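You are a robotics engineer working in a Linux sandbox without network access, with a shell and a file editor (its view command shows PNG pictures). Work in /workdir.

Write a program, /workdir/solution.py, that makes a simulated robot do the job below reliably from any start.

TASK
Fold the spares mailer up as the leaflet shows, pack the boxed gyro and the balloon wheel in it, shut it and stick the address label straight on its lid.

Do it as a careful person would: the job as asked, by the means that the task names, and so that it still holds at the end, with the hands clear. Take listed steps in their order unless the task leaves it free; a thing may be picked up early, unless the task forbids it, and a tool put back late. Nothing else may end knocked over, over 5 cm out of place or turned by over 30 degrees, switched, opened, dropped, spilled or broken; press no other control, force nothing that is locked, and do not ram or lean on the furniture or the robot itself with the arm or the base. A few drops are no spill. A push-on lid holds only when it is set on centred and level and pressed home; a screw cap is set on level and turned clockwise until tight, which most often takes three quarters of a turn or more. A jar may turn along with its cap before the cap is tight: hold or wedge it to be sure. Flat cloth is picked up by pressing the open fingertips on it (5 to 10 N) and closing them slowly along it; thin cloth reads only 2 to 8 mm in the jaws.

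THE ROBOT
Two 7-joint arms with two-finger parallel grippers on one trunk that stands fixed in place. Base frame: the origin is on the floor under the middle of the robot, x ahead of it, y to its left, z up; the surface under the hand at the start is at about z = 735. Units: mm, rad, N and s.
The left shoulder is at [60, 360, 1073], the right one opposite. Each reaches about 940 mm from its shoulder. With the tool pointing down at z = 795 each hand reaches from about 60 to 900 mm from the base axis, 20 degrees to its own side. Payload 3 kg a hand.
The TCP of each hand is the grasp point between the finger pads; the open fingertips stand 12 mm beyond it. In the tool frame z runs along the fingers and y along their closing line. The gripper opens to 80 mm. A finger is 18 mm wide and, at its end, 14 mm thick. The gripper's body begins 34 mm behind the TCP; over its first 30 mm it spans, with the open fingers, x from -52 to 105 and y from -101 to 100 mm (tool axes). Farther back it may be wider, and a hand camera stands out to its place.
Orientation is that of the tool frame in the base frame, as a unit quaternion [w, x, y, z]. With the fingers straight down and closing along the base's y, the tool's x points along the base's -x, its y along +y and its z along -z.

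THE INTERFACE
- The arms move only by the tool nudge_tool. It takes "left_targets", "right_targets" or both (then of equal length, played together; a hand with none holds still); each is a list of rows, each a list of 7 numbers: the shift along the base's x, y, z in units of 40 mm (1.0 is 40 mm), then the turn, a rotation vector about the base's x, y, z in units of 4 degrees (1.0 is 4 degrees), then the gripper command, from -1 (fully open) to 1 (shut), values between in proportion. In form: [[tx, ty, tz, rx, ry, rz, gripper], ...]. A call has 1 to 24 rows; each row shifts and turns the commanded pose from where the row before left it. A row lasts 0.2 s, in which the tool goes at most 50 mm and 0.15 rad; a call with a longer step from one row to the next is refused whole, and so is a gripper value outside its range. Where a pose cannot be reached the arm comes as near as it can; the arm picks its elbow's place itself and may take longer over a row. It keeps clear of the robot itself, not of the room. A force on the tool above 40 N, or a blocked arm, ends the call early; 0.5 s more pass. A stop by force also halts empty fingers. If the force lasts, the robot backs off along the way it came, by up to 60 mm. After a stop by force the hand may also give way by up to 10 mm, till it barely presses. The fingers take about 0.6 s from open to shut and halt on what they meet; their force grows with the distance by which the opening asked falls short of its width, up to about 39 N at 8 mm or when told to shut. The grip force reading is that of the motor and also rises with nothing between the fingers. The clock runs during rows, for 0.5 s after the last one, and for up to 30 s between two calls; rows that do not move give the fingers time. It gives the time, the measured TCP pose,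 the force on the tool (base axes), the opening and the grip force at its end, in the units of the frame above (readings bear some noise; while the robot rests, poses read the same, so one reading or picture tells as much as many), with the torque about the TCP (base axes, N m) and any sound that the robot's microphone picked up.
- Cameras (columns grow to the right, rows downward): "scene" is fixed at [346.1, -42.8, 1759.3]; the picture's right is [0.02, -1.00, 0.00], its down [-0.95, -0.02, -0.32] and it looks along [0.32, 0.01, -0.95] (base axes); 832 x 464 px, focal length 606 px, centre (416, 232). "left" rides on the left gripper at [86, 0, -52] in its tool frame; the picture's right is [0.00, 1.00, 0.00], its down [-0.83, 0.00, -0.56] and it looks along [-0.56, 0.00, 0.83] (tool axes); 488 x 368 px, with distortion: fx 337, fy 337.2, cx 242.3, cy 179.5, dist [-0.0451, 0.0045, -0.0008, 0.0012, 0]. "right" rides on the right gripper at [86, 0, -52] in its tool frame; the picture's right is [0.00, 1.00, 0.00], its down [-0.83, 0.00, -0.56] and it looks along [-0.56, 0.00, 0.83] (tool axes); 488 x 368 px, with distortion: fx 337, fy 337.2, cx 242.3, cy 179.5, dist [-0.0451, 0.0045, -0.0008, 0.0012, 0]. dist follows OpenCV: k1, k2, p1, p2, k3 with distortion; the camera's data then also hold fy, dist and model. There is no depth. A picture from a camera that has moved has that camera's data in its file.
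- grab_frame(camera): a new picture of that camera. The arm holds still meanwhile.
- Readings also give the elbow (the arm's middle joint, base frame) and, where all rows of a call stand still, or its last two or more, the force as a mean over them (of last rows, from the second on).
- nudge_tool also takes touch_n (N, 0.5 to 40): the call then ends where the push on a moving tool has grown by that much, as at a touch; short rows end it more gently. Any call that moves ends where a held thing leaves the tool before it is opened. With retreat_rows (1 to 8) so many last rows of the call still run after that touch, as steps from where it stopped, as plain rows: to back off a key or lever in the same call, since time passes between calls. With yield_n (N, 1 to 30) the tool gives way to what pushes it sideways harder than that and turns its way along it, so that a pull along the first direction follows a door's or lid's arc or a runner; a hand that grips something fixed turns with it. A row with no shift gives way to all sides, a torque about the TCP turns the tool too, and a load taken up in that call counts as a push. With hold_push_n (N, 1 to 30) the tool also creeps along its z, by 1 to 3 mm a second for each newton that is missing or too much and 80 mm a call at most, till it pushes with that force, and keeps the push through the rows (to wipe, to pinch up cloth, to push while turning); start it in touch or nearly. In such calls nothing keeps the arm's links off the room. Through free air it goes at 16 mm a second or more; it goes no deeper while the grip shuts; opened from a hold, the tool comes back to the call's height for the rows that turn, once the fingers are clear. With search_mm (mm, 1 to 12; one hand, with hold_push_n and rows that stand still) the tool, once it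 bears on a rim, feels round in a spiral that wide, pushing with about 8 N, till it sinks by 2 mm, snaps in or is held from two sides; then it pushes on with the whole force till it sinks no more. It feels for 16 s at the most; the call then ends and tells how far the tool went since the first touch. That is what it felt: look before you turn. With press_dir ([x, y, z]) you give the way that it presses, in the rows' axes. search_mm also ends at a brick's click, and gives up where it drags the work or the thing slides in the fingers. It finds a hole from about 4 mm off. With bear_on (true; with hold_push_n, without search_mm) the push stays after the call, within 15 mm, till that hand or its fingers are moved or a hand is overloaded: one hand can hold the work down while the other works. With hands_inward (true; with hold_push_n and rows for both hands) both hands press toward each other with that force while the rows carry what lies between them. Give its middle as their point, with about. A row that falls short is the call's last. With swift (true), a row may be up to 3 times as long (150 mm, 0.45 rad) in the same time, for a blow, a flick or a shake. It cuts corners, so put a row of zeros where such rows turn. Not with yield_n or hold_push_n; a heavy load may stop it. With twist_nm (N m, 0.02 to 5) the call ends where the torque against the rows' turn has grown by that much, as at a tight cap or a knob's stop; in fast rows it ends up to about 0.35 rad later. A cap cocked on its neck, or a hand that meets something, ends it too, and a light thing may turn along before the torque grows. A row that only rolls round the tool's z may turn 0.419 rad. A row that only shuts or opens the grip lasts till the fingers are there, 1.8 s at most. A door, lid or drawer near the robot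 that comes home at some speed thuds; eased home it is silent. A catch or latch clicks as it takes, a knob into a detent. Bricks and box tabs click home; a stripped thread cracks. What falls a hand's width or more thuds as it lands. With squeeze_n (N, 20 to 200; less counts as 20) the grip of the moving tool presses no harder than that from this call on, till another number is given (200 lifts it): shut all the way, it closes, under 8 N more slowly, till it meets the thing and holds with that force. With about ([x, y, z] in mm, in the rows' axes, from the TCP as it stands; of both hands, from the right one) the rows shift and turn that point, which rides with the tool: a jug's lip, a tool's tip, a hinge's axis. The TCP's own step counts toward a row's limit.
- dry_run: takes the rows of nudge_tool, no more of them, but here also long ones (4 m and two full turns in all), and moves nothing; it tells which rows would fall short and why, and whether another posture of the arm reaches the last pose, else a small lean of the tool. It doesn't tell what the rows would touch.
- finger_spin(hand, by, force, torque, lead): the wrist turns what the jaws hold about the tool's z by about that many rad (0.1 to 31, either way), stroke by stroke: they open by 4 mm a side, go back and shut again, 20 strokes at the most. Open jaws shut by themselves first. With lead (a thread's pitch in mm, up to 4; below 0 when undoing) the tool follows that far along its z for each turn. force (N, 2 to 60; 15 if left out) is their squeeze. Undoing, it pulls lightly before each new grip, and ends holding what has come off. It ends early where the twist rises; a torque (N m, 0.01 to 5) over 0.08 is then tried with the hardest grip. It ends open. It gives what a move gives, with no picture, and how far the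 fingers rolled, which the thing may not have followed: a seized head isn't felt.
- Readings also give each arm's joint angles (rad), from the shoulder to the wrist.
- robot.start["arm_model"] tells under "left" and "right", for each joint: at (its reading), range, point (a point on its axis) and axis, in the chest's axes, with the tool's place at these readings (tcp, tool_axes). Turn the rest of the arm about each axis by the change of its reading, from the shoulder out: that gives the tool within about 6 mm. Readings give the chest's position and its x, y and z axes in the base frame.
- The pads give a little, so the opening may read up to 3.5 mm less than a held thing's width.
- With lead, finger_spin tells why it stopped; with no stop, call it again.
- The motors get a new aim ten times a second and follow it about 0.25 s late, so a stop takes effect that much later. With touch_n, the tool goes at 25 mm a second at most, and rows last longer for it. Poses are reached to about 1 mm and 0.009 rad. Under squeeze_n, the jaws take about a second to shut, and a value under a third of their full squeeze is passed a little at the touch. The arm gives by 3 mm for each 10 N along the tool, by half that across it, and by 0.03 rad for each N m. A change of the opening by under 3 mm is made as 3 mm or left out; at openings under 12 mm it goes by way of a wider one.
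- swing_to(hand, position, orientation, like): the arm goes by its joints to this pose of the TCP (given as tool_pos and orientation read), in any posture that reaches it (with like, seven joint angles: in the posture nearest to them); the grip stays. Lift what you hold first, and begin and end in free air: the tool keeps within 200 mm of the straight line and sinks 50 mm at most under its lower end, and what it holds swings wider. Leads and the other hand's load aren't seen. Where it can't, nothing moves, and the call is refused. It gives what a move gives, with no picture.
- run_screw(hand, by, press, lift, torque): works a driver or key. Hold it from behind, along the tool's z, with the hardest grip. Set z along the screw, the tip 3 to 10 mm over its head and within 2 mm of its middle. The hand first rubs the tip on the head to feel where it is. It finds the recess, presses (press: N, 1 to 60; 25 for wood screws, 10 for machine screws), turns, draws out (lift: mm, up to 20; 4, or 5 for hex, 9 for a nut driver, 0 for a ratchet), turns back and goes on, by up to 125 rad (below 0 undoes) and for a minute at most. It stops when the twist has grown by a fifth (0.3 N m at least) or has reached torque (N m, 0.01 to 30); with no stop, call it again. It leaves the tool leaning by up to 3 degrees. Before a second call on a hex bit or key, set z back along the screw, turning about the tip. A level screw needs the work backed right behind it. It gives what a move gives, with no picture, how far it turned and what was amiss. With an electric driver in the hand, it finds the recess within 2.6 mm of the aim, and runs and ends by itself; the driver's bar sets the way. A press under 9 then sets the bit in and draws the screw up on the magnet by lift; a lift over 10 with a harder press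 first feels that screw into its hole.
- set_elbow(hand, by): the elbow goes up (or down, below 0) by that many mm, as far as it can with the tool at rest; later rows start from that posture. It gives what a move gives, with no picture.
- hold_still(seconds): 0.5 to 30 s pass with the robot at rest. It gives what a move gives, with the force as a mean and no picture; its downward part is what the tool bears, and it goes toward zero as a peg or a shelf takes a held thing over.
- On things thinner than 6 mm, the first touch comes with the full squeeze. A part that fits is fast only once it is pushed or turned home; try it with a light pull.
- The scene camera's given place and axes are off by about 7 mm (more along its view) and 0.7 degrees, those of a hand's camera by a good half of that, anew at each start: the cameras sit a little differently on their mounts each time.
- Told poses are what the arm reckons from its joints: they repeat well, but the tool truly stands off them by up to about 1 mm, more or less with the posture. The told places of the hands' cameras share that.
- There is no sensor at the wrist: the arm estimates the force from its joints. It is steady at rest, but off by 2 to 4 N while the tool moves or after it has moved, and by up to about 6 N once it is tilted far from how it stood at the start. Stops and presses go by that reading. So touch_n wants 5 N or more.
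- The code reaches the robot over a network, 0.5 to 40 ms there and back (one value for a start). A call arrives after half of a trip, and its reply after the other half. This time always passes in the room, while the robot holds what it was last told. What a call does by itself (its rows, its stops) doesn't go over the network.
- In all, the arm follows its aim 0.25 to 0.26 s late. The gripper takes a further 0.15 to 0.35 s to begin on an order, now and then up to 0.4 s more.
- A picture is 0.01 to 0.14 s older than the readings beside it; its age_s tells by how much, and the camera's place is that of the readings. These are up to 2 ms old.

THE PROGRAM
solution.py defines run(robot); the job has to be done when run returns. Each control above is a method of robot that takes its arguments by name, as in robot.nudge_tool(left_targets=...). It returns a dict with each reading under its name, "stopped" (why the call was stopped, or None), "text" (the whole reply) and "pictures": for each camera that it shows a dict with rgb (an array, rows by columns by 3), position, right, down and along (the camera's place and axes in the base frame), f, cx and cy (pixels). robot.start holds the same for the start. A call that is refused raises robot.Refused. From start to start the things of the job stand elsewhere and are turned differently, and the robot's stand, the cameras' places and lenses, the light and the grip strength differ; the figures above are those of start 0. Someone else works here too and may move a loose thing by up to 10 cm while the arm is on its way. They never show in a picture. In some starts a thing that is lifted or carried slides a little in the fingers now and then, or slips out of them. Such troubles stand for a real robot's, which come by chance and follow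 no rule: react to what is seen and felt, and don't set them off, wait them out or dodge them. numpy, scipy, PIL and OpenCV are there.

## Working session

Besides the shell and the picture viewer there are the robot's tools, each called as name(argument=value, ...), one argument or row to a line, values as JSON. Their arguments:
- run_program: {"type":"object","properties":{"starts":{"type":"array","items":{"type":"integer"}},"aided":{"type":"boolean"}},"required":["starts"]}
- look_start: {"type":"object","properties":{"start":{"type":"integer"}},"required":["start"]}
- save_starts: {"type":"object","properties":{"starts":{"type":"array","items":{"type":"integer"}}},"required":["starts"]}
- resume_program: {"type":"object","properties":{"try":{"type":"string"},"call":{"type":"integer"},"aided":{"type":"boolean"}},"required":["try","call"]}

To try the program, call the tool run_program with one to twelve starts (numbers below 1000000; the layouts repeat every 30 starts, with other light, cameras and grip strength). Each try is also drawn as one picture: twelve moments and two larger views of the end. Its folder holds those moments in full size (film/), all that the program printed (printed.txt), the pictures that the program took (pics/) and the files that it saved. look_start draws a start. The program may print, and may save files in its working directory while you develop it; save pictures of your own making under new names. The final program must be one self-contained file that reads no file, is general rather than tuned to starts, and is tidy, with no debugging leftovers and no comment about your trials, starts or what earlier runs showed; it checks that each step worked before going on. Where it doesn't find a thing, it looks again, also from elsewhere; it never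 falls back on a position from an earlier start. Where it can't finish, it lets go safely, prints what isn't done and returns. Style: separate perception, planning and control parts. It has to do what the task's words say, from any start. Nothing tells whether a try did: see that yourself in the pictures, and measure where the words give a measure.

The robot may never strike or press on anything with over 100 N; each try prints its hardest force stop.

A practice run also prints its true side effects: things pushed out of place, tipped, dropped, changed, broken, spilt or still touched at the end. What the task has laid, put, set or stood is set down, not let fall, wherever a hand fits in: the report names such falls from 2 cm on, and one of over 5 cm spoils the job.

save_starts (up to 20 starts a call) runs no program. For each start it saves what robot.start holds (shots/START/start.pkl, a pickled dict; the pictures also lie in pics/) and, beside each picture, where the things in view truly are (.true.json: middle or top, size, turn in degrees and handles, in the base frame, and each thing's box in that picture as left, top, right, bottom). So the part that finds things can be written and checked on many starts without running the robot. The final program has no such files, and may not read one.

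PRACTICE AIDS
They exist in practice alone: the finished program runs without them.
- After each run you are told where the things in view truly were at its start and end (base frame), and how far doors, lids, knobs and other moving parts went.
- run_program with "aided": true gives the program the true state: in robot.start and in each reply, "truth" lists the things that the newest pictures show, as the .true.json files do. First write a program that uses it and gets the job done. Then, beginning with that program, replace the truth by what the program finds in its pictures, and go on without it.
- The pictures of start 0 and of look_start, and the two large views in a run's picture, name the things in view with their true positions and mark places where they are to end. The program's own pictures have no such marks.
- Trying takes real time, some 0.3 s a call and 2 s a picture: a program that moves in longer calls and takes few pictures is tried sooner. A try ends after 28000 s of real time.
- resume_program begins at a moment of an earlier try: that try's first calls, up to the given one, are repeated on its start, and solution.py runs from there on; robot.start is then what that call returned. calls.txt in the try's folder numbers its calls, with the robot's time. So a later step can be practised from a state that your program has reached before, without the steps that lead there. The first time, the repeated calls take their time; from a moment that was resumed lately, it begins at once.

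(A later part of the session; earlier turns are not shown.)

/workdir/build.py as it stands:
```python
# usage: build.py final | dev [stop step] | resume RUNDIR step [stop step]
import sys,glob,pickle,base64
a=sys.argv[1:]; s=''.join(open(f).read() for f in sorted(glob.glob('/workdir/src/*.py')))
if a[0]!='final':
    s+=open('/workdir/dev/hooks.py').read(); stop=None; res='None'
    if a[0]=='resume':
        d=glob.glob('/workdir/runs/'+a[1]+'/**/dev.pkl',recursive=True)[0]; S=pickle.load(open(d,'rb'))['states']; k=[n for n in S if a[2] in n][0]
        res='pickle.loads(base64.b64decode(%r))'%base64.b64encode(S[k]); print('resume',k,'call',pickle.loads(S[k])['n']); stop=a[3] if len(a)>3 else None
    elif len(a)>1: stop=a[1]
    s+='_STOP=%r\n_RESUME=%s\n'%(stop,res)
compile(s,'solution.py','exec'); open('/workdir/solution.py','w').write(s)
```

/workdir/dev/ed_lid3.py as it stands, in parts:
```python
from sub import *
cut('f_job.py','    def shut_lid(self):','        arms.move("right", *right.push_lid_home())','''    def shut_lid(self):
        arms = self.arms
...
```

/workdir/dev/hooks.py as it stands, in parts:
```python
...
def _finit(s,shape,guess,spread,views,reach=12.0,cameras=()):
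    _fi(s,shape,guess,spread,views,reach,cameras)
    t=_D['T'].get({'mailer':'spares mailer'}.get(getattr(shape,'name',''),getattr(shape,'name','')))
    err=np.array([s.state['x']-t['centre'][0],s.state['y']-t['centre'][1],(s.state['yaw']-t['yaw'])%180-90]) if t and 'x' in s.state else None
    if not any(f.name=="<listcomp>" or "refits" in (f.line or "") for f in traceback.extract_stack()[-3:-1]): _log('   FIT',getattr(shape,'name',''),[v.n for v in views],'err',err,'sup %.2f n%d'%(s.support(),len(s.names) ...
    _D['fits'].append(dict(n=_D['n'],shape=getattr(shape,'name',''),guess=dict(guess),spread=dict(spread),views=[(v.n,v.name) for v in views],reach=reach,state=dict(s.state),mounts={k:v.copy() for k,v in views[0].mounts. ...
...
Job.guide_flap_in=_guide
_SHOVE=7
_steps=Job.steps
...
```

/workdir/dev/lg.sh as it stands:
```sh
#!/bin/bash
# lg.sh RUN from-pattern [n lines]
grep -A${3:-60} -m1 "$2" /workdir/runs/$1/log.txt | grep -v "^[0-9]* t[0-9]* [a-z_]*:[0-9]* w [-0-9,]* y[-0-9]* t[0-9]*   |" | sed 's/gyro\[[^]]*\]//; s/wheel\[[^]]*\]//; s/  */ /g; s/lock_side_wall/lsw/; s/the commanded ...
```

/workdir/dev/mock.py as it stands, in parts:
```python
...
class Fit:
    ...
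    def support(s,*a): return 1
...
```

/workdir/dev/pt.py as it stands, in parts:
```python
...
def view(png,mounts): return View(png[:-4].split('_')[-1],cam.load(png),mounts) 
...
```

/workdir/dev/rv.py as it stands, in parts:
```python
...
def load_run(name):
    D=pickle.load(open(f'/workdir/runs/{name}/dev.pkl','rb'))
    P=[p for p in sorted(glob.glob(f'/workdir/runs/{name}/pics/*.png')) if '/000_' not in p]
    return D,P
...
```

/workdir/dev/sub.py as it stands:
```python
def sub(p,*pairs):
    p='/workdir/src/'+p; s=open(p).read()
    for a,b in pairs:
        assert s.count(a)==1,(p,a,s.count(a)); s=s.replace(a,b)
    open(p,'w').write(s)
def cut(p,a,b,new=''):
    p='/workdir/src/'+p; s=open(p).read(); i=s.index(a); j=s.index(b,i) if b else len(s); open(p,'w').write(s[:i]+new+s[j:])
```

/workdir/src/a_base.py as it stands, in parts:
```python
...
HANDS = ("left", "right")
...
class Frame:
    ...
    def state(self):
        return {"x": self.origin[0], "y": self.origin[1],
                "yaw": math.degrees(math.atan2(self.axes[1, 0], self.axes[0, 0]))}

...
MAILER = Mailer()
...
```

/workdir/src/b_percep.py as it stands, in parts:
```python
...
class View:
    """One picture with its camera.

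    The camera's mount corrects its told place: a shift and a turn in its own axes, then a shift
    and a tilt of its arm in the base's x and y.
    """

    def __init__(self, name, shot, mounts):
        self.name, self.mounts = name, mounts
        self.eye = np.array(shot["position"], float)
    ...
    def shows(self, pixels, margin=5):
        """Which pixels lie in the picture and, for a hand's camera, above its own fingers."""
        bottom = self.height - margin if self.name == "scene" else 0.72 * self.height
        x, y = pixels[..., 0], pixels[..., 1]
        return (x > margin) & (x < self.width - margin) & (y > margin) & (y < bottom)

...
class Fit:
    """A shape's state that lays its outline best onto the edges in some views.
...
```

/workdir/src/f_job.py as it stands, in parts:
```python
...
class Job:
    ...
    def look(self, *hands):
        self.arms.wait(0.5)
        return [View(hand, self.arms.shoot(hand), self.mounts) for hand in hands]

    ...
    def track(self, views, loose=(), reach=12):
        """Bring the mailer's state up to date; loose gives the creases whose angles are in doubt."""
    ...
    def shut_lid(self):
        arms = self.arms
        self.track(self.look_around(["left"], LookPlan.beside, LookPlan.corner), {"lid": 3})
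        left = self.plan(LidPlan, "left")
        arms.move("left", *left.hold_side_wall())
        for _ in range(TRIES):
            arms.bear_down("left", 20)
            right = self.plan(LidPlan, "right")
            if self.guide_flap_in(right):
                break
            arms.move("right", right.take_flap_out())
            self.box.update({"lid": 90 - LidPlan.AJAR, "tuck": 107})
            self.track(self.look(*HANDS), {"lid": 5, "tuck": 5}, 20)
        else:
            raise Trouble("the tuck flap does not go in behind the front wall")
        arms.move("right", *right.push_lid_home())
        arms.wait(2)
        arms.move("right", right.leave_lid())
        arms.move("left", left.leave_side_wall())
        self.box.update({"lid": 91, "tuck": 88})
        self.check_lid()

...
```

resume_program(
  try="080_start38",
  call=298,
  aided=true,
)

```text
start 38: the program ran to its end; ended at 565 s after 46 calls; force stops 0; side effects: none; picture: runs/081_start38/film.png
truly, at the start (base frame, mm): spares mailer middle [573.0, -46.0, 748.0], turned -90.0 degrees; boxed gyro middle [716.0, 206.0, 755.0], turned -113.0 degrees; spares mailer inside top [577.0, -46.0, 750.0], turned -90.0 degrees; balloon wheel middle [619.0, 309.0, 755.0], turned 16.0 degrees; address label middle [659.0, -391.0, 822.0], turned -90.0 degrees; spares mailer right wall top middle [573.0, -206.0, 748.0], turned to -0.0 degrees (shut 90.0, open 0.0); spares mailer right outer wall middle [573.0, -173.0, 748.0], turned to 0.0 degrees (shut 90.0, open 0.0); spares mailer right back ear middle [657.0, -166.0, 748.0], turned to 0.0 degrees (shut 90.0, open 0.0); spares mailer right inner wall middle [573.0, -237.0, 748.0], turned to -0.0 degrees (shut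 90.0, open 0.0); spares mailer right lid wing middle [744.0, -154.0, 748.0], turned to 0.0 degrees (shut 90.0, open 0.0); spares mailer back wall middle [659.0, -46.0, 748.0], turned to -0.0 degrees (shut 90.0, open 0.0); black project board middle [656.0, -46.0, 741.0], turned -90.0 degrees; label feeder middle [697.0, -391.0, 784.0], turned -90.0 degrees; spares mailer front wall middle [488.0, -46.0, 748.0], turned to 0.0 degrees (shut 90.0, open 0.0); spares mailer lid middle [743.0, -46.0, 748.0], turned to 0.0 degrees (shut 90.0, open 0.0); spares mailer left inner wall middle [573.0, 146.0, 748.0], turned to -0.0 degrees (shut 90.0, open 0.0)
truly, at the end (base frame, mm): address label middle [660.0, -391.0, 822.0], turned -90.0 degrees; spares mailer right wall top middle [548.0, -136.0, 807.0], turned to 89.5 degrees (shut 90.0, open 0.0); spares mailer left wall top middle [540.0, 54.0, 807.0], turned to 90.3 degrees (shut 90.0, open 0.0); spares mailer right lid wing middle [548.0, -123.0, 783.0], turned to 101.5 degrees (shut 90.0, open 0.0); spares mailer right outer wall middle [548.0, -139.0, 778.0], turned to 89.5 degrees (shut 90.0, open 0.0); spares mailer left lid wing middle [541.0, 41.0, 784.0], turned to 103.2 degrees (shut 90.0, open 0.0); spares mailer right inner wall middle [548.0, -132.0, 778.0], turned to 89.8 degrees (shut 90.0, open 0.0); spares mailer left outer wall middle [540.0, 58.0, 778.0], turned to 89.5 degrees (shut 90.0, open 0.0); spares mailer left inner wall middle [541.0, 51.0, 778.0], turned to 89.0 degrees (shut 90.0, open 0.0); spares mailer lid middle [545.0, -41.0, 804.0], turned to 91.2 degrees (shut 90.0, open 0.0); spares mailer back wall middle [600.0, -38.0, 778.0], turned to 91.2 degrees (shut 90.0, open 0.0);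 spares mailer front wall middle [488.0, -43.0, 777.0], turned to 89.2 degrees (shut 90.0, open 0.0); spares mailer tuck flap middle [491.0, -43.0, 776.0], turned to 88.4 degrees (shut 90.0, open 0.0); black project board middle [657.0, -46.0, 741.0], turned -90.0 degrees; label feeder middle [698.0, -391.0, 784.0], turned -90.0 degrees
truly, parts that move: spares mailer right wall top turns from 90 (shut) to 0 (open) degrees: -0 at the start, -0.1 to 97.8 on the way, 89.5 at the end; spares mailer right outer wall turns from 90 (shut) to 0 (open) degrees: 0 at the start, 0 to 90.5 on the way, 89.5 at the end; spares mailer right back ear turns from 90 (shut) to 0 (open) degrees: 0 at the start, -32.8 to 158.3 on the way, 89.5 at the end; spares mailer right inner wall turns from 90 (shut) to 0 (open) degrees: -0 at the start, -0 to 110.8 on the way, 89.8 at the end; spares mailer right lid wing turns from 90 (shut) to 0 (open) degrees: 0 at the start, 0 to 172 on the way, 101.5 at the end; spares mailer back wall turns from 90 (shut) to 0 (open) degrees: -0 at the start, -0 to 155.1 on the way, 91.2 at the end; spares mailer front wall turns from 90 (shut) to 0 (open) degrees: 0 at the start, 0 to 91.7 on the way, 89.2 at the end; spares mailer lid turns from 90 (shut) to 0 (open) degrees: 0 at the start, -47.8 to 91.2 on the way, 91.2 at the end
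Stopped while peeling the label: dev stop.
Not done: peeling the label, sticking the label on
```

```bash
cd /workdir; dev/lg.sh 081_start38 "== shutting" 60 170; ls runs/081_start38/pics | tail -12; cat dev/mont.py | head -20
```

```text
== shutting the lid after call 298
299 t510 shut_lid:2 l 542,-40,748 y2 t0 B=91 F=90 Lw=104 Lt=90 lid=-4 RBe=90 Ri=89 Rw=102 Ro=90 Rt=90 T=109 label[660, -391, 822, 0, 0] | l[-1,0,1] w80 s-1 r[0,0,0] w37 
302 t513 shut_lid:2 l 542,-39,748 y2 t0 | l[-3,0,0] w80 s-0 r[0,1,1] w37 
 FIT mailer [301, 304] err [-0.5 0.9 -0.6] sup 0.93 n128 x=541.5(0.2) y=-38.1(0.2) yaw=1.4(0.1) lid=-3.9(3.0)
305 t518 shut_lid:4 l 542,-39,748 y2 t0 LBe=90 LFe=90 Li=89 Lo=90 | l[-1,0,-1] w70 s4 r[0,1,0] w37 
306 t520 shut_lid:4 l 542,-39,748 y2 t0 | l[-5,2,15] w70 s4 r[0,1,-1] w37 
307 t521 shut_lid:6 l 542,-39,748 y2 t0 | l[-3,2,17] w70 s4 r[0,0,-1] w37 
308 t522 shut_lid:6 l 542,-39,748 y2 t0 | l[-2,0,18] w70 s4 r[0,0,-1] w37 
 SHOVE
309 t523 shut_lid:8 r 542,-39,748 y2 t0 lid=8 T=103 | l[-4,2,19] w70 r[0,1,2] w34 s56 
310 t524 shut_lid:8 r 542,-39,748 y2 t0 lid=21 T=100 | l[-4,2,20] w70 r[0,1,1] w34 s54 
311 t526 shut_lid:8 r 542,-40,748 y2 t0 lid=32 T=98 | l[-4,3,20] w70 r[-1,1,1] w38 s51 
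312 t527 shut_lid:8 r 542,-40,748 y2 t0 lid=44 | l[-3,2,19] w70 r[-2,1,1] w38 s48 
313 t528 shut_lid:8 r 542,-40,748 y2 t0 lid=52 T=100 | l[-3,2,19] w70 r[-3,1,4] w38 s48 
314 t529 shut_lid:8 r 542,-40,748 y2 t0 lid=58 T=103 | l[-3,2,18] w70 r[-2,1,2] w38 s48 
315 t530 shut_lid:8 r 543,-40,748 y2 t0 lid=62 T=101 | l[-3,2,18] w70 r[-2,1,1] w41 s48 
316 t531 shut_lid:8 r 543,-40,748 y2 t0 | l[-2,2,18] w70 r[1,0,11] w41 s48 
317 t533 shut_lid:8 r 543,-40,748 y2 t0 | l[-2,2,18] w70 r[6,0,20] w42 s47 
318 t535 shut_lid:10 r 544,-40,748 y2 t0 lid=53 T=107 | l[-2,1,16] w70 r[-3,1,1] w40 s48 
319 t536 shut_lid:12 w 544,-40,748 y2 t0 | l[-1,1,16] w70 r[-3,1,1] w40 
 FIT mailer [320, 321] err [-0.2 2.7 0.3] sup 0.76 n95 x=543.8(0.2) y=-37.3(0.4) yaw=2.3(0.2) lid=49.9(5.0) tuck=107.0(5.0)
322 t537 shut_lid:6 l 544,-40,748 y2 t0 | l[-2,1,20] w70 s4 r[-3,1,1] w40 
323 t538 shut_lid:8 r 544,-40,748 y2 t0 T=110 | l[-3,2,21] w70 r[-4,1,0] w40 s49 
324 t539 shut_lid:8 r 544,-40,748 y2 t0 lid=58 T=112 | l[-2,1,20] w70 r[-5,0,2] w40 s48 
325 t540 shut_lid:8 r 544,-40,748 y2 t0 lid=62 | l[-2,1,20] w70 r[-5,0,1] w40 s48 
326 t540 shut_lid:8 r 544,-40,748 y2 t0 lid=64 | l[-2,1,20] w70 r[-3,1,2] w40 s48 
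327 t541 shut_lid:8 r 544,-40,748 y2 t0 lid=68 T=109 | l[-2,1,20] w70 r[-3,1,2] w40 s48 
328 t545 shut_lid:15 r 544,-40,748 y2 t0 lid=83 RFe=90 T=96 | l[-2,2,20] w70 r[-1,0,1] w76 s53 
329 t547 shut_lid:15 r 544,-41,748 y2 t0 lid=91 T=88 | l[-2,2,19] w70 r[0,0,1] w76 s53 
331 t552 shut_lid:17 r 545,-41,748 y2 t0 | l[-1,1,19] w70 r[-1,1,-1] w76 s54 
332 t554 shut_lid:18 l 544,-41,748 y2 t0 | l[1,-1,-2] w70 s3 r[0,1,-1] w76 
333 t556 shut_lid:20 lr 544,-41,748 y2 t0 | l[-2,0,0] w80 s-1 r[0,2,-3] w80 s49 
337 t559 shut_lid:20 lr 544,-41,748 y2 t0 | l[-1,0,0] w80 s-1 r[-1,0,-3] w80 s57 
 FIT mailer [335, 336, 339, 340] err [-0. -1.5 0.3] sup 0.70 n299 x=544.0(0.1) y=-42.5(0.2) yaw=2.3(0.1)
341 t562 give_up:4 l 544,-41,748 y2 t0 | l[-1,0,0] w80 s-1 r[-1,0,-3] w80 
342 t563 give_up:5 l 544,-41,748 y2 t0 | l[-1,-1,-1] w80 s-1 r[0,0,-2] w80 
343 t564 give_up:4 r 544,-41,748 y2 t0 | l[-1,-2,-1] w80 r[0,0,-2] w80 s57 
344 t565 give_up:5 r 544,-41,748 y2 t0 | l[-2,-2,-1] w80 r[0,1,-2] w80 s58 
END {'B': 91.0, 'F': 90.5, 'Lw': 103.5, 'Lt': 90.4, 'lid': 91.2, 'RBe': 89.5, 'Ri': 89.3, 'Rw': 101.7, 'Ro': 89.5, 'Rt': 90.0, 'T': 88.4, 'LBe': 89.5, 'LFe': 89.5, 'Li': 
363_left.json
363_left.png
364_right.json
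364_right.png
379_left.json
379_left.png
380_right.json
380_right.png
383_left.json
383_left.png
384_right.json
384_right.png
import sys,cv2,numpy as np
# usage: mont.py out cols scale files...
out,cols,sc=sys.argv[1],int(sys.argv[2]),float(sys.argv[3])
ims=[]
for f in sys.argv[4:]:
    im=cv2.imread(f); im=cv2.resize(im,None,fx=sc,fy=sc,interpolation=cv2.INTER_CUBIC if sc>1 else cv2.INTER_AREA)
    cv2.putText(im,f.split('/')[-1][:-4],(5,18),0,0.6,(0,255,255),2); ims.append(im)
H=max(i.shape[0] for i in ims);W=max(i.shape[1] for i in ims)
ims=[np.pad(i,((0,H-i.shape[0]),(0,W-i.shape[1]),(0,0))) for i in ims]
while len(ims)%cols: ims.append(ims[0]*0)
cv2.imwrite(out,np.vstack([np.hstack(ims[i:i+cols]) for i in range(0,len(ims),cols)]))
```

```bash
cd /workdir; ls runs/081_start38/pics/*.png | tail -9; python3 dev/mont.py tmp/m.png 2 1.5 runs/081_start38/pics/363_left.png runs/081_start38/pics/364_right.png; cat dev/rv.py
```

```text
runs/081_start38/pics/343_left.png
runs/081_start38/pics/347_left.png
runs/081_start38/pics/363_left.png
runs/081_start38/pics/364_right.png
runs/081_start38/pics/379_left.png
runs/081_start38/pics/380_right.png
runs/081_start38/pics/383_left.png
runs/081_start38/pics/384_right.png
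# views and fits of a run
from pt import *
import pickle
def load_run(name):
    D=pickle.load(open(f'/workdir/runs/{name}/dev.pkl','rb'))
    P=[p for p in sorted(glob.glob(f'/workdir/runs/{name}/pics/*.png')) if '/000_' not in p]
    return D,P
def shot_calls(D):
    used={c['n'] for c in D['calls']}; first=min(used)
    return [n for n in range(first,max(used)+5) if n not in used]
def views_of(D,P,fit):
    S=shot_calls(D); m={k:v.copy() for k,v in fit['mounts'].items()}
    pngs=[P[S.index(n)] for n,_ in fit['views']]
    return [view(p,m) for p in pngs],pngs
def paint(v,png,e,f):
    im=cv2.imread(png); 
    for st,col in ((e,(0,255,0)),(f,(0,0,255))):
        cv2.drawContours(im,cv2.findContours(silhouette(MAILER,st,v),cv2.RETR_LIST,cv2.CHAIN_APPROX_NONE)[0],-1,col,1)
    return im
```

View /workdir/tmp/m.png

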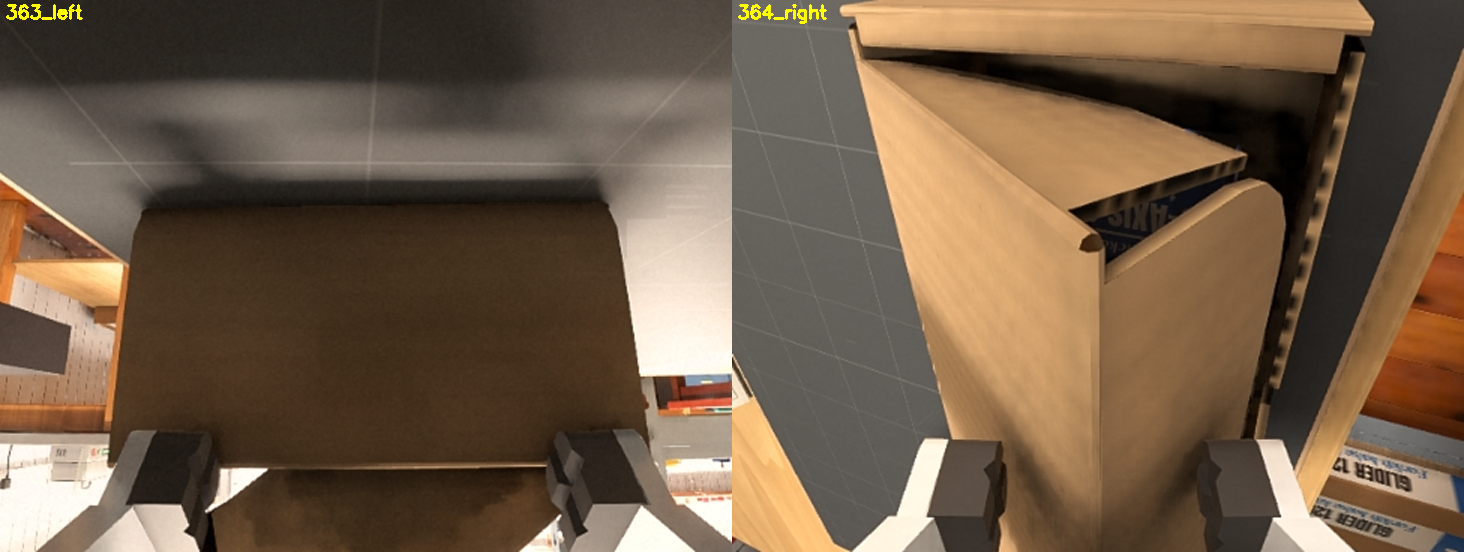

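```bash
cd /workdir/dev; cat > t_lidfit.py <<'EOF'
from rv import *
D,P=load_run('081_start38')
f=[f for f in D['fits'] if f['n']==321][0]
m={k:v.copy() for k,v in f['mounts'].items()}
V=[view('/workdir/runs/081_start38/pics/'+p,m) for p in ('363_left.png','364_right.png')]
for dx,dy,dyaw in [(0,0,0),(-8,0,0),(-12,3,-3),(-12,-3,3),(8,0,0),(-18,0,-4),(-5,5,5)]:
    g=dict(f['guess']); g['x']+=dx; g['y']+=dy; g['yaw']+=dyaw
    F=Fit(MAILER,g,f['spread'],V,20)
    print(dx,dy,dyaw,{k:round(F.state[k],1) for k in f['spread']},round(F.support(),2))
EOF
python3 t_lidfit.py
```

```text
0 0 0 {'x': np.float64(543.8), 'y': np.float64(-37.3), 'yaw': np.float64(2.3), 'lid': np.float64(49.9), 'tuck': np.float64(107.0)} 0.76
-8 0 0 {'x': np.float64(543.8), 'y': np.float64(-37.3), 'yaw': np.float64(2.3), 'lid': np.float64(49.9), 'tuck': np.float64(107.0)} 0.75
-12 3 -3 {'x': np.float64(543.8), 'y': np.float64(-37.3), 'yaw': np.float64(2.3), 'lid': np.float64(49.9), 'tuck': np.float64(107.0)} 0.76
-12 -3 3 {'x': np.float64(543.8), 'y': np.float64(-37.3), 'yaw': np.float64(2.3), 'lid': np.float64(49.9), 'tuck': np.float64(107.0)} 0.75
8 0 0 {'x': np.float64(543.8), 'y': np.float64(-37.3), 'yaw': np.float64(2.3), 'lid': np.float64(49.9), 'tuck': np.float64(107.0)} 0.76
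-18 0 -4 {'x': np.float64(543.8), 'y': np.float64(-37.3), 'yaw': np.float64(2.3), 'lid': np.float64(49.9), 'tuck': np.float64(107.0)} 0.76
-5 5 5 {'x': np.float64(543.8), 'y': np.float64(-37.3), 'yaw': np.float64(2.4), 'lid': np.float64(49.9), 'tuck': np.float64(107.0)} 0.75
```

```bash
cd /workdir/dev; cat > ed_lid4.py <<'EOF'
from sub import *
sub('f_job.py',('self.track(self.look(*HANDS), {"lid": 5, "tuck": 5}, 20)','self.track(self.look(*HANDS), reach=20)'))
EOF
python3 ed_lid4.py; sed -i 's/^_SHOVE=7/_SHOVE=0/' hooks.py; cd ..; cat src/a_base.py; python3 build.py final; awk 'length>120{print FILENAME": "FNR": "length}' solution.py; python3 -m pyflakes solution.py 2>&1 | head; wc solution.py
```

```text
"""Fold the spares mailer, pack the gyro and the wheel, shut it and stick the label on.

Parts: geometry (what the things look like), perception (where they are), control (how the
arms move), planning (where the hands go) and the job (the steps and their checks).
Lengths are in mm and angles in degrees. A mailer's frame has u ahead, v to the left and z up
from the middle of its base panel.
"""
import math
import re
from contextlib import suppress
from typing import NamedTuple

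import cv2
import numpy as np
from scipy.optimize import least_squares
from scipy.spatial.transform import Rotation, Slerp

HANDS = ("left", "right")
SIDE = {"left": 1, "right": -1}
OTHER = {"left": "right", "right": "left"}


class Trouble(Exception):
    """A step did not work."""


# ------------------------------------------------------------------ geometry

BOARD_Z = 747.0
CARD = 3.0
CARD_Z = BOARD_Z + CARD / 2
HALF_BASE = 56.5
WALL = 57.5
LID = 110.0
LABEL_Z = 822.0 - CARD_Z


def sin(degrees):
    return math.sin(math.radians(degrees))


def cos(degrees):
    return math.cos(math.radians(degrees))


def rot_x(degrees):
    c, s = cos(degrees), sin(degrees)
    return np.array([[1, 0, 0], [0, c, -s], [0, s, c]])


def rot_y(degrees):
    c, s = cos(degrees), sin(degrees)
    return np.array([[c, 0, s], [0, 1, 0], [-s, 0, c]])


def rot_z(degrees):
    c, s = cos(degrees), sin(degrees)
    return np.array([[c, -s, 0], [s, c, 0], [0, 0, 1]])


class Frame:
    """An origin and axes in the base frame."""

    def __init__(self, origin, axes):
        self.origin = np.asarray(origin, float)
        self.axes = axes

    @classmethod
    def on_board(cls, x, y, yaw=0.0, z=0.0):
        return cls((x, y, CARD_Z + z), rot_z(yaw))

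    @classmethod
    def of(cls, state):
        return cls.on_board(state["x"], state["y"], state["yaw"], state.get("z", 0.0))

    def state(self):
        return {"x": self.origin[0], "y": self.origin[1],
                "yaw": math.degrees(math.atan2(self.axes[1, 0], self.axes[0, 0]))}

    def point(self, local):
        return self.origin + np.asarray(local, float) @ self.axes.T

    def local(self, point):
        return (np.asarray(point, float) - self.origin) @ self.axes

    def moved(self, offset, turn=np.eye(3)):
        return Frame(self.point(offset), self.axes @ turn)

    def hinged(self, pivot, turn):
        return self.moved(pivot - turn @ pivot, turn)


class Slab:
    """A convex outline with a thickness, and points spread along its edges."""

    def __init__(self, outline, low, high, spacing=5.0, blind=()):
        corners = np.array(outline, float)
        if cv2.contourArea(corners.astype(np.float32), True) < 0:
            corners = corners[::-1]
        self.corners, self.high = corners, high
        normals, offsets, points, tangents = [(0, 0, 1), (0, 0, -1)], [high, -low], [], []
        for a, b in zip(corners, np.roll(corners, -1, 0)):
            length = np.linalg.norm(b - a)
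            along = (b - a) / length
            normals.append((along[1], -along[0], 0))
            offsets.append(along[1] * a[0] - along[0] * a[1])
            count = max(1, round(length / spacing))
            for k in range(count):
                u, v = a + (b - a) * (k + 0.5) / count
                if not any(u0 < abs(u) < u1 and v0 < abs(v) < v1 for u0, u1, v0, v1 in blind):
                    points += [(u, v, low), (u, v, high)]
                    tangents += [(*along, 0)] * 2
            if high - low > 2 * spacing:
                heights = np.arange(low + spacing / 2, high, spacing)
                points += [(*a, z) for z in heights]
                tangents += [(0, 0, 1)] * len(heights)
        self.normals, self.offsets = np.array(normals, float), np.array(offsets, float)
        self.points, self.tangents = np.array(points, float), np.array(tangents, float)

    def crossed(self, eye, rays, length=np.inf):
        """Which rays from the eye (all in the slab's own frame) meet it within so many times their length."""
        slope = rays @ self.normals.T
        reach = (self.offsets - self.normals @ eye) / np.where(np.abs(slope) < 1e-12, 1e-12, slope)
        enter = np.where(slope < 0, reach, 0).max(1)
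        return enter < np.where(slope >= 0, reach, length).min(1, initial=length)


class Solid:
    """A rigid thing on the board: one slab, placed by x, y and yaw."""

    def __init__(self, name, outline, low, high, colour, turns, spacing=4.0):
        self.name, self.colour, self.turns = name, colour, turns
        self.slabs = {"body": Slab(outline, low, high, spacing)}

    def frames(self, state):
        return {"body": Frame.of(state)}


class Mailer:
    """The die-cut blank: panels that turn about their creases by the angles of a state."""

    name, colour, turns = "mailer", "card", range(-45, 46, 3)

    def __init__(self):
        def both(half):
            return half + [(u, -v) for u, v in half[::-1]]

        outlines = {
            "base": both([(-56.5, 98), (56.5, 98)]),
            "front": both([(-56.5, 95), (-114, 95)]),
            "back": both([(56.5, 95), (114, 95)]),
            "lid": both([(114, 88), (225, 88)]),
            "tuck": both([(224, 83), (260, 83), (272, 77), (278, 62)]),
        }
        self.creases = {"front": ("base", "u", -56.5), "back": ("base", "u", 56.5),
                        "lid": ("back", "u", 114), "tuck": ("lid", "u", 224)}
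        ear = [(59.5, 95), (59.5, 145), (63, 148.6), (96.5, 148.6), (110.4, 124.6), (112.4, 95)]
        wing = [(118, 87), (121, 100.5), (131, 113), (146, 125.6), (164.5, 136.5), (200.3, 136.5), (218.7, 87)]
        flaps = {
            "front ear": ("front", 95, [(-u, v) for u, v in ear]),
            "back ear": ("back", 95, ear),
            "outer": ("base", 98, [(-58, 98), (58, 98), (58, 158), (-58, 158)]),
            "top": ("{} outer", 156.5, [(-54, 156.5), (54, 156.5), (54, 163.5), (-54, 163.5)]),
            "inner": ("{} top", 163.5, [(-54, 163.5), (54, 163.5), (50.7, 220.4), (-50.7, 220.4)]),
            "wing": ("lid", 87, wing),
        }
        for hand, side in SIDE.items():
            for name, (parent, v_crease, outline) in flaps.items():
                outlines[f"{hand} {name}"] = [(u, side * v) for u, v in outline]
                self.creases[f"{hand} {name}"] = (parent.format(hand), "v", side * v_crease)
        notch_and_tabs = [(105, 120, -1, 14), (15, 45, 215, 225)]
        self.slabs = {name: Slab(outline, -CARD / 2, CARD / 2, blind=notch_and_tabs)
                      for name, outline in outlines.items()}

    def frames(self, state):
        frames = {"base": Frame.of(state)}
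        for name, (parent, across, at) in self.creases.items():
            angle = math.copysign(1, at) * state.get(name, 0.0)
            if across == "u":
                frames[name] = frames[parent].hinged(np.array([at, 0, 0]), rot_y(-angle))
            else:
                frames[name] = frames[parent].hinged(np.array([0, at, 0]), rot_x(angle))
        return frames


class HeldLabel:
    """The label as it hangs from the fingertips: slid and turned between them, and drooping."""

    name, colour = "address label", "white"
    OVERHANG = 78

    def __init__(self, tips):
        self.tips, self.slabs = tips, LABEL.slabs

    def frames(self, state):
        held = self.tips.moved((state["along"], state["across"], 0), rot_z(state["turn"]))
        return {"body": held.moved((0, 0, 0), rot_y(state["droop"])).moved((self.OVERHANG - 45, 0, 0))}


def rectangle(length, width):
    return [(a * length / 2, b * width / 2) for a, b in ((1, 1), (-1, 1), (-1, -1), (1, -1))]


def circle(radius):
    return [(radius * cos(a), radius * sin(a)) for a in range(0, 360, 15)]


MAILER = Mailer()
BOARD = Solid("board", rectangle(394, 894), -1.6, -1.5, "dark", range(-8, 9, 2), 12.0)
GYRO = Solid("boxed gyro", rectangle(45, 75), -1.5, 15.5, "blue", range(-90, 90, 10))
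WHEEL = Solid("balloon wheel", circle(12.5), 14.9, 15.0, "yellow", [0])
LABEL = Solid("address label", rectangle(90, 66), -0.1, 0.0, "white", range(-30, 31, 5))
python3.13: No module named pyflakes
 1860  9064 83330 solution.py
```

```bash
cd /workdir; cat > dev/unused.py <<'EOF'
import ast,re,collections
s=open('/workdir/solution.py').read(); t=ast.parse(s)
words=collections.Counter(re.findall(r'[A-Za-z_]\w*',s))
for n in ast.walk(t):
    if isinstance(n,(ast.FunctionDef,ast.ClassDef)) and words[n.name]<2: print('def',n.name)
    if isinstance(n,ast.Assign):
        for x in n.targets:
            for y in ast.walk(x):
                if isinstance(y,ast.Name) and words[y.id]<2: print('name',y.id)
                if isinstance(y,ast.Attribute) and words[y.attr]<2: print('attr',y.attr)
    if isinstance(n,ast.FunctionDef):
        used={y.id for b in n.body for y in ast.walk(b) if isinstance(y,ast.Name) and isinstance(y.ctx,ast.Load)}
        for a in n.args.args:
            if a.arg not in used and a.arg not in('self','cls'): print('arg',n.name,a.arg)
        for y in ast.walk(n):
            if isinstance(y,ast.Name) and isinstance(y.ctx,ast.Store) and y.id not in used and y.id!='_': print('local',n.name,y.id)
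EOF
python3 dev/unused.py; grep -n '\.error\|"scene"\|\.name\b\|mounts\[' solution.py | head -20
```

```text
def run
attr error
132:        self.name, self.colour, self.turns = name, colour, turns
225:        self.name, self.mounts = name, mounts
249:        mount = self.mounts[self.name]
270:        bottom = self.height - margin if self.name == "scene" else 0.72 * self.height
373:        self.error = dict(zip(self.free, np.sqrt(np.diag(np.linalg.inv(information)))))
385:        mounts = [self.views[0].mounts[name] for name in self.cameras]
391:            self.views[0].mounts[name] = mount.copy()
1651:        raise Trouble(f"the {shape.name} was not found")
1667:        raise Trouble(f"the {shape.name} does not stay in one place")
1693:        raise Trouble(f"the {shape.name} could not be put in")
```

```bash
cd /workdir/dev; cat > ed_cl.py <<'EOF'
from sub import *
sub('b_percep.py',
('''        self.error = dict(zip(self.free, np.sqrt(np.diag(np.linalg.inv(information)))))
''',''),
('''        """Which pixels lie in the picture and, for a hand's camera, above its own fingers."""
        bottom = self.height - margin if self.name == "scene" else 0.72 * self.height
''','''        """Which pixels lie in the picture, above the hand's own fingers."""
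'''),
('(y > margin) & (y < bottom)','(y > margin) & (y < 0.72 * self.height)'),
('"""One picture with its camera.','"""One picture from a hand\'s camera.'))
EOF
python3 ed_cl.py; sed -i "s/'%s=%.1f(%.1f)'%(k,s.state\[k\],s.error\[k\])/'%s=%.1f'%(k,s.state[k])/" hooks.py; grep -c "s.error" hooks.py; cd ..; python3 build.py final; python3 dev/unused.py; python3 -c "import solution"; mkdir -p tmp/v1; cp src/*.py tmp/v1/; cp solution.py tmp/v1/solution_final.py
```

```text
0
def run
```

run_program(
  starts=[100,101,102,103,104,105,106,107,108,109,110,111],
  aided=false,
)

```text
start 100: the program ran to its end; ended at 663 s after 394 calls; force stops 0; side effects: none; picture: runs/082_start100/film.png
truly, at the start (base frame, mm): spares mailer middle [569.0, -21.0, 748.0], turned -90.0 degrees; boxed gyro middle [717.0, 258.0, 755.0], turned -135.0 degrees; spares mailer inside top [573.0, -21.0, 750.0], turned -90.0 degrees; balloon wheel middle [678.0, 359.0, 755.0], turned 7.0 degrees; address label middle [653.0, -366.0, 822.0], turned -90.0 degrees; spares mailer right inner wall middle [568.0, -213.0, 748.0], turned to -0.0 degrees (shut 90.0, open 0.0); spares mailer right front ear middle [484.0, -140.0, 748.0], turned to -0.0 degrees (shut 90.0, open 0.0); spares mailer right wall top middle [568.0, -181.0, 748.0], turned to -0.0 degrees (shut 90.0, open 0.0); spares mailer right outer wall middle [568.0, -148.0, 748.0], turned to 0.0 degrees (shut 90.0, open 0.0); spares mailer left inner wall middle [569.0, 171.0, 748.0], turned to -0.0 degrees (shut 90.0, open 0.0); spares mailer left wall top middle [569.0, 139.0, 748.0], turned to -0.0 degrees (shut 90.0, open 0.0); spares mailer right back ear middle [652.0, -141.0, 748.0], turned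 to 0.0 degrees (shut 90.0, open 0.0); spares mailer left front ear middle [485.0, 99.0, 748.0], turned to -0.0 degrees (shut 90.0, open 0.0); spares mailer left outer wall middle [569.0, 107.0, 748.0], turned to 0.0 degrees (shut 90.0, open 0.0); label feeder middle [691.0, -366.0, 784.0], turned -90.0 degrees; spares mailer front wall middle [483.0, -21.0, 748.0], turned to 0.0 degrees (shut 90.0, open 0.0)
truly, at the end (base frame, mm): address label middle [536.0, -35.0, 806.0], turned -88.0 degrees; spares mailer left wall top middle [531.0, 81.0, 807.0], turned to 89.1 degrees (shut 90.0, open 0.0); spares mailer right wall top middle [537.0, -109.0, 807.0], turned to 88.9 degrees (shut 90.0, open 0.0); spares mailer left lid wing middle [532.0, 68.0, 783.0], turned to 103.3 degrees (shut 90.0, open 0.0); spares mailer left outer wall middle [531.0, 85.0, 778.0], turned to 89.5 degrees (shut 90.0, open 0.0); spares mailer right lid wing middle [537.0, -96.0, 783.0], turned to 101.6 degrees (shut 90.0, open 0.0); spares mailer left inner wall middle [531.0, 78.0, 778.0], turned to 90.2 degrees (shut 90.0, open 0.0); spares mailer right outer wall middle [537.0, -112.0, 778.0], turned to 89.5 degrees (shut 90.0, open 0.0); spares mailer right inner wall middle [537.0, -105.0, 778.0], turned to 90.4 degrees (shut 90.0, open 0.0); spares mailer lid middle [535.0, -14.0, 804.0], turned to 91.5 degrees (shut 90.0, open 0.0); spares mailer back wall middle [590.0, -12.0, 778.0], turned to 90.9 degrees (shut 90.0, open 0.0); spares mailer front wall middle [477.0, -16.0, 777.0], turned to 89.4 degrees (shut 90.0, open 0.0); spares mailer tuck flap middle [480.0, -16.0, 776.0], turned to 88.0 degrees (shut 90.0, open 0.0); black project board middle [652.0, -21.0, 741.0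], turned -90.0 degrees; label feeder middle [697.0, -366.0, 784.0], turned -90.0 degrees
truly, parts that move: spares mailer right inner wall turns from 90 (shut) to 0 (open) degrees: -0 at the start, -0 to 134.5 on the way, 90.4 at the end; spares mailer right front ear turns from 90 (shut) to 0 (open) degrees: -0 at the start, -0 to 166.7 on the way, 89.5 at the end; spares mailer right wall top turns from 90 (shut) to 0 (open) degrees: -0 at the start, -0 to 91.2 on the way, 88.9 at the end; spares mailer right outer wall turns from 90 (shut) to 0 (open) degrees: 0 at the start, 0 to 90.6 on the way, 89.5 at the end; spares mailer left inner wall turns from 90 (shut) to 0 (open) degrees: -0 at the start, -0 to 109.6 on the way, 90.2 at the end; spares mailer left wall top turns from 90 (shut) to 0 (open) degrees: -0 at the start, -0 to 95.8 on the way, 89.1 at the end; spares mailer right back ear turns from 90 (shut) to 0 (open) degrees: 0 at the start, -32.5 to 158.6 on the way, 89.5 at the end; spares mailer left front ear turns from 90 (shut) to 0 (open) degrees: -0 at the start, -0 to 163.5 on the way, 89.6 at the end
The mailer is packed, shut and labelled.

start 101: the program ran to its end; ended at 653 s after 398 calls; force stops 0; side effects: none; picture: runs/082_start101/film.png
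truly, at the start (base frame, mm): spares mailer middle [565.0, -52.0, 748.0], turned -89.0 degrees; boxed gyro middle [722.0, 215.0, 755.0], turned 144.0 degrees; spares mailer inside top [569.0, -52.0, 750.0], turned -89.0 degrees; balloon wheel middle [573.0, 301.0, 755.0], turned -17.0 degrees; address label middle [655.0, -396.0, 822.0], turned -89.0 degrees; spares mailer left inner wall middle [562.0, 139.0, 748.0], turned to -0.0 degrees (shut 90.0, open 0.0); spares mailer right inner wall middle [567.0, -244.0, 748.0], turned to -0.0 degrees (shut 90.0, open 0.0); spares mailer right wall top middle [567.0, -212.0, 748.0], turned to -0.0 degrees (shut 90.0, open 0.0); spares mailer left wall top middle [563.0, 108.0, 748.0], turned to -0.0 degrees (shut 90.0, open 0.0); spares mailer right outer wall middle [566.0, -180.0, 748.0], turned to 0.0 degrees (shut 90.0, open 0.0); spares mailer right front ear middle [482.0, -173.0, 748.0], turned to -0.0 degrees (shut 90.0, open 0.0); spares mailer right back ear middle [650.0, -171.0, 748.0], turned to 0.0 degrees (shut 90.0, open 0.0); spares mailer left outer wall middle [563.0, 75.0, 748.0], turned to 0.0 degrees (shut 90.0, open 0.0); label feeder middle [693.0, -396.0, 784.0], turned -89.0 degrees; spares mailer left back ear middle [647.0, 69.0, 748.0], turned to 0.0 degrees (shut 90.0, open 0.0); spares mailer left front ear middle [479.0, 67.0, 748.0], turned to -0.0 degrees (shut 90.0, open 0.0)
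truly, at the end (base frame, mm): spares mailer middle [525.0, -48.0, 748.0], turned -87.0 degrees; address label middle [526.0, -69.0, 806.0], turned -88.0 degrees; spares mailer left wall top middle [520.0, 47.0, 807.0], turned to 89.1 degrees (shut 90.0, open 0.0); spares mailer right wall top middle [529.0, -143.0, 807.0], turned to 89.1 degrees (shut 90.0, open 0.0); spares mailer left lid wing middle [522.0, 34.0, 783.0], turned to 103.3 degrees (shut 90.0, open 0.0); spares mailer left outer wall middle [520.0, 51.0, 778.0], turned to 89.5 degrees (shut 90.0, open 0.0); spares mailer right lid wing middle [529.0, -130.0, 783.0], turned to 101.7 degrees (shut 90.0, open 0.0); spares mailer left inner wall middle [521.0, 44.0, 778.0], turned to 90.2 degrees (shut 90.0, open 0.0); spares mailer right outer wall middle [529.0, -146.0, 778.0], turned to 89.5 degrees (shut 90.0, open 0.0); spares mailer right inner wall middle [529.0, -139.0, 778.0], turned to 90.2 degrees (shut 90.0, open 0.0); spares mailer lid middle [525.0, -48.0, 804.0], turned to 91.5 degrees (shut 90.0, open 0.0); spares mailer back wall middle [581.0, -45.0, 778.0], turned to 90.9 degrees (shut 90.0, open 0.0); spares mailer front wall middle [468.0, -50.0, 777.0], turned to 89.3 degrees (shut 90.0, open 0.0); spares mailer tuck flap middle [471.0, -50.0, 776.0], turned to 88.0 degrees (shut 90.0, open 0.0); black project board middle [648.0, -51.0, 741.0], turned -89.0 degrees; label feeder middle [693.0, -396.0, 784.0], turned -89.0 degrees
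truly, parts that move: spares mailer left inner wall turns from 90 (shut) to 0 (open) degrees: -0 at the start, -0 to 109.9 on the way, 90.2 at the end; spares mailer right inner wall turns from 90 (shut) to 0 (open) degrees: -0 at the start, -0 to 135.9 on the way, 90.2 at the end; spares mailer right wall top turns from 90 (shut) to 0 (open) degrees: -0 at the start, -0.1 to 91.2 on the way, 89.1 at the end; spares mailer left wall top turns from 90 (shut) to 0 (open) degrees: -0 at the start, -0.1 to 98.6 on the way, 89.1 at the end; spares mailer right outer wall turns from 90 (shut) to 0 (open) degrees: 0 at the start, 0 to 90.6 on the way, 89.5 at the end; spares mailer right front ear turns from 90 (shut) to 0 (open) degrees: -0 at the start, -0 to 162.9 on the way, 89.5 at the end; spares mailer right back ear turns from 90 (shut) to 0 (open) degrees: 0 at the start, -32.6 to 158 on the way, 89.5 at the end; spares mailer left outer wall turns from 90 (shut) to 0 (open) degrees: 0 at the start, 0 to 90.5 on the way, 89.5 at the end
The mailer is packed, shut and labelled.

start 102: the program ran to its end; ended at 662 s after 403 calls; force stops 0; side effects: none; picture: runs/082_start102/film.png
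truly, at the start (base frame, mm): spares mailer middle [561.0, -74.0, 748.0], turned -90.0 degrees; boxed gyro middle [698.0, 294.0, 755.0], turned -172.0 degrees; spares mailer inside top [565.0, -74.0, 750.0], turned -90.0 degrees; balloon wheel middle [502.0, 265.0, 755.0], turned 32.0 degrees; address label middle [649.0, -418.0, 822.0], turned -90.0 degrees; spares mailer left inner wall middle [559.0, 118.0, 748.0], turned to -0.0 degrees (shut 90.0, open 0.0); spares mailer right wall top middle [562.0, -234.0, 748.0], turned to -0.0 degrees (shut 90.0, open 0.0); spares mailer left wall top middle [559.0, 86.0, 748.0], turned to -0.0 degrees (shut 90.0, open 0.0); spares mailer right inner wall middle [562.0, -266.0, 748.0], turned to -0.0 degrees (shut 90.0, open 0.0); spares mailer right outer wall middle [562.0, -201.0, 748.0], turned to 0.0 degrees (shut 90.0, open 0.0); spares mailer right back ear middle [646.0, -193.0, 748.0], turned to 0.0 degrees (shut 90.0, open 0.0); spares mailer left outer wall middle [560.0, 54.0, 748.0], turned to 0.0 degrees (shut 90.0, open 0.0); spares mailer right front ear middle [477.0, -194.0, 748.0], turned to -0.0 degrees (shut 90.0, open 0.0); spares mailer left front ear middle [476.0, 45.0, 748.0], turned to -0.0 degrees (shut 90.0, open 0.0); spares mailer right lid wing middle [732.0, -181.0, 748.0], turned to 0.0 degrees (shut 90.0, open 0.0); label feeder middle [687.0, -418.0, 784.0], turned -90.0 degrees
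truly, at the end (base frame, mm): address label middle [532.0, -91.0, 806.0], turned -88.0 degrees; spares mailer left wall top middle [526.0, 24.0, 807.0], turned to 88.5 degrees (shut 90.0, open 0.0); spares mailer right wall top middle [535.0, -166.0, 806.0], turned to 90.6 degrees (shut 90.0, open 0.0); spares mailer left lid wing middle [527.0, 11.0, 783.0], turned to 103.3 degrees (shut 90.0, open 0.0); spares mailer left outer wall middle [526.0, 27.0, 778.0], turned to 89.5 degrees (shut 90.0, open 0.0); spares mailer right lid wing middle [535.0, -154.0, 783.0], turned to 101.6 degrees (shut 90.0, open 0.0); spares mailer left inner wall middle [526.0, 20.0, 778.0], turned to 90.8 degrees (shut 90.0, open 0.0); spares mailer right outer wall middle [535.0, -169.0, 778.0], turned to 89.5 degrees (shut 90.0, open 0.0); spares mailer right inner wall middle [534.0, -162.0, 778.0], turned to 88.7 degrees (shut 90.0, open 0.0); spares mailer lid middle [531.0, -71.0, 804.0], turned to 91.5 degrees (shut 90.0, open 0.0); spares mailer back wall middle [586.0, -68.0, 778.0], turned to 90.9 degrees (shut 90.0, open 0.0); spares mailer tuck flap middle [477.0, -73.0, 776.0], turned to 88.0 degrees (shut 90.0, open 0.0); spares mailer front wall middle [474.0, -74.0, 777.0], turned to 89.3 degrees (shut 90.0, open 0.0); black project board middle [644.0, -73.0, 741.0], turned -90.0 degrees; label feeder middle [688.0, -418.0, 784.0], turned -90.0 degrees
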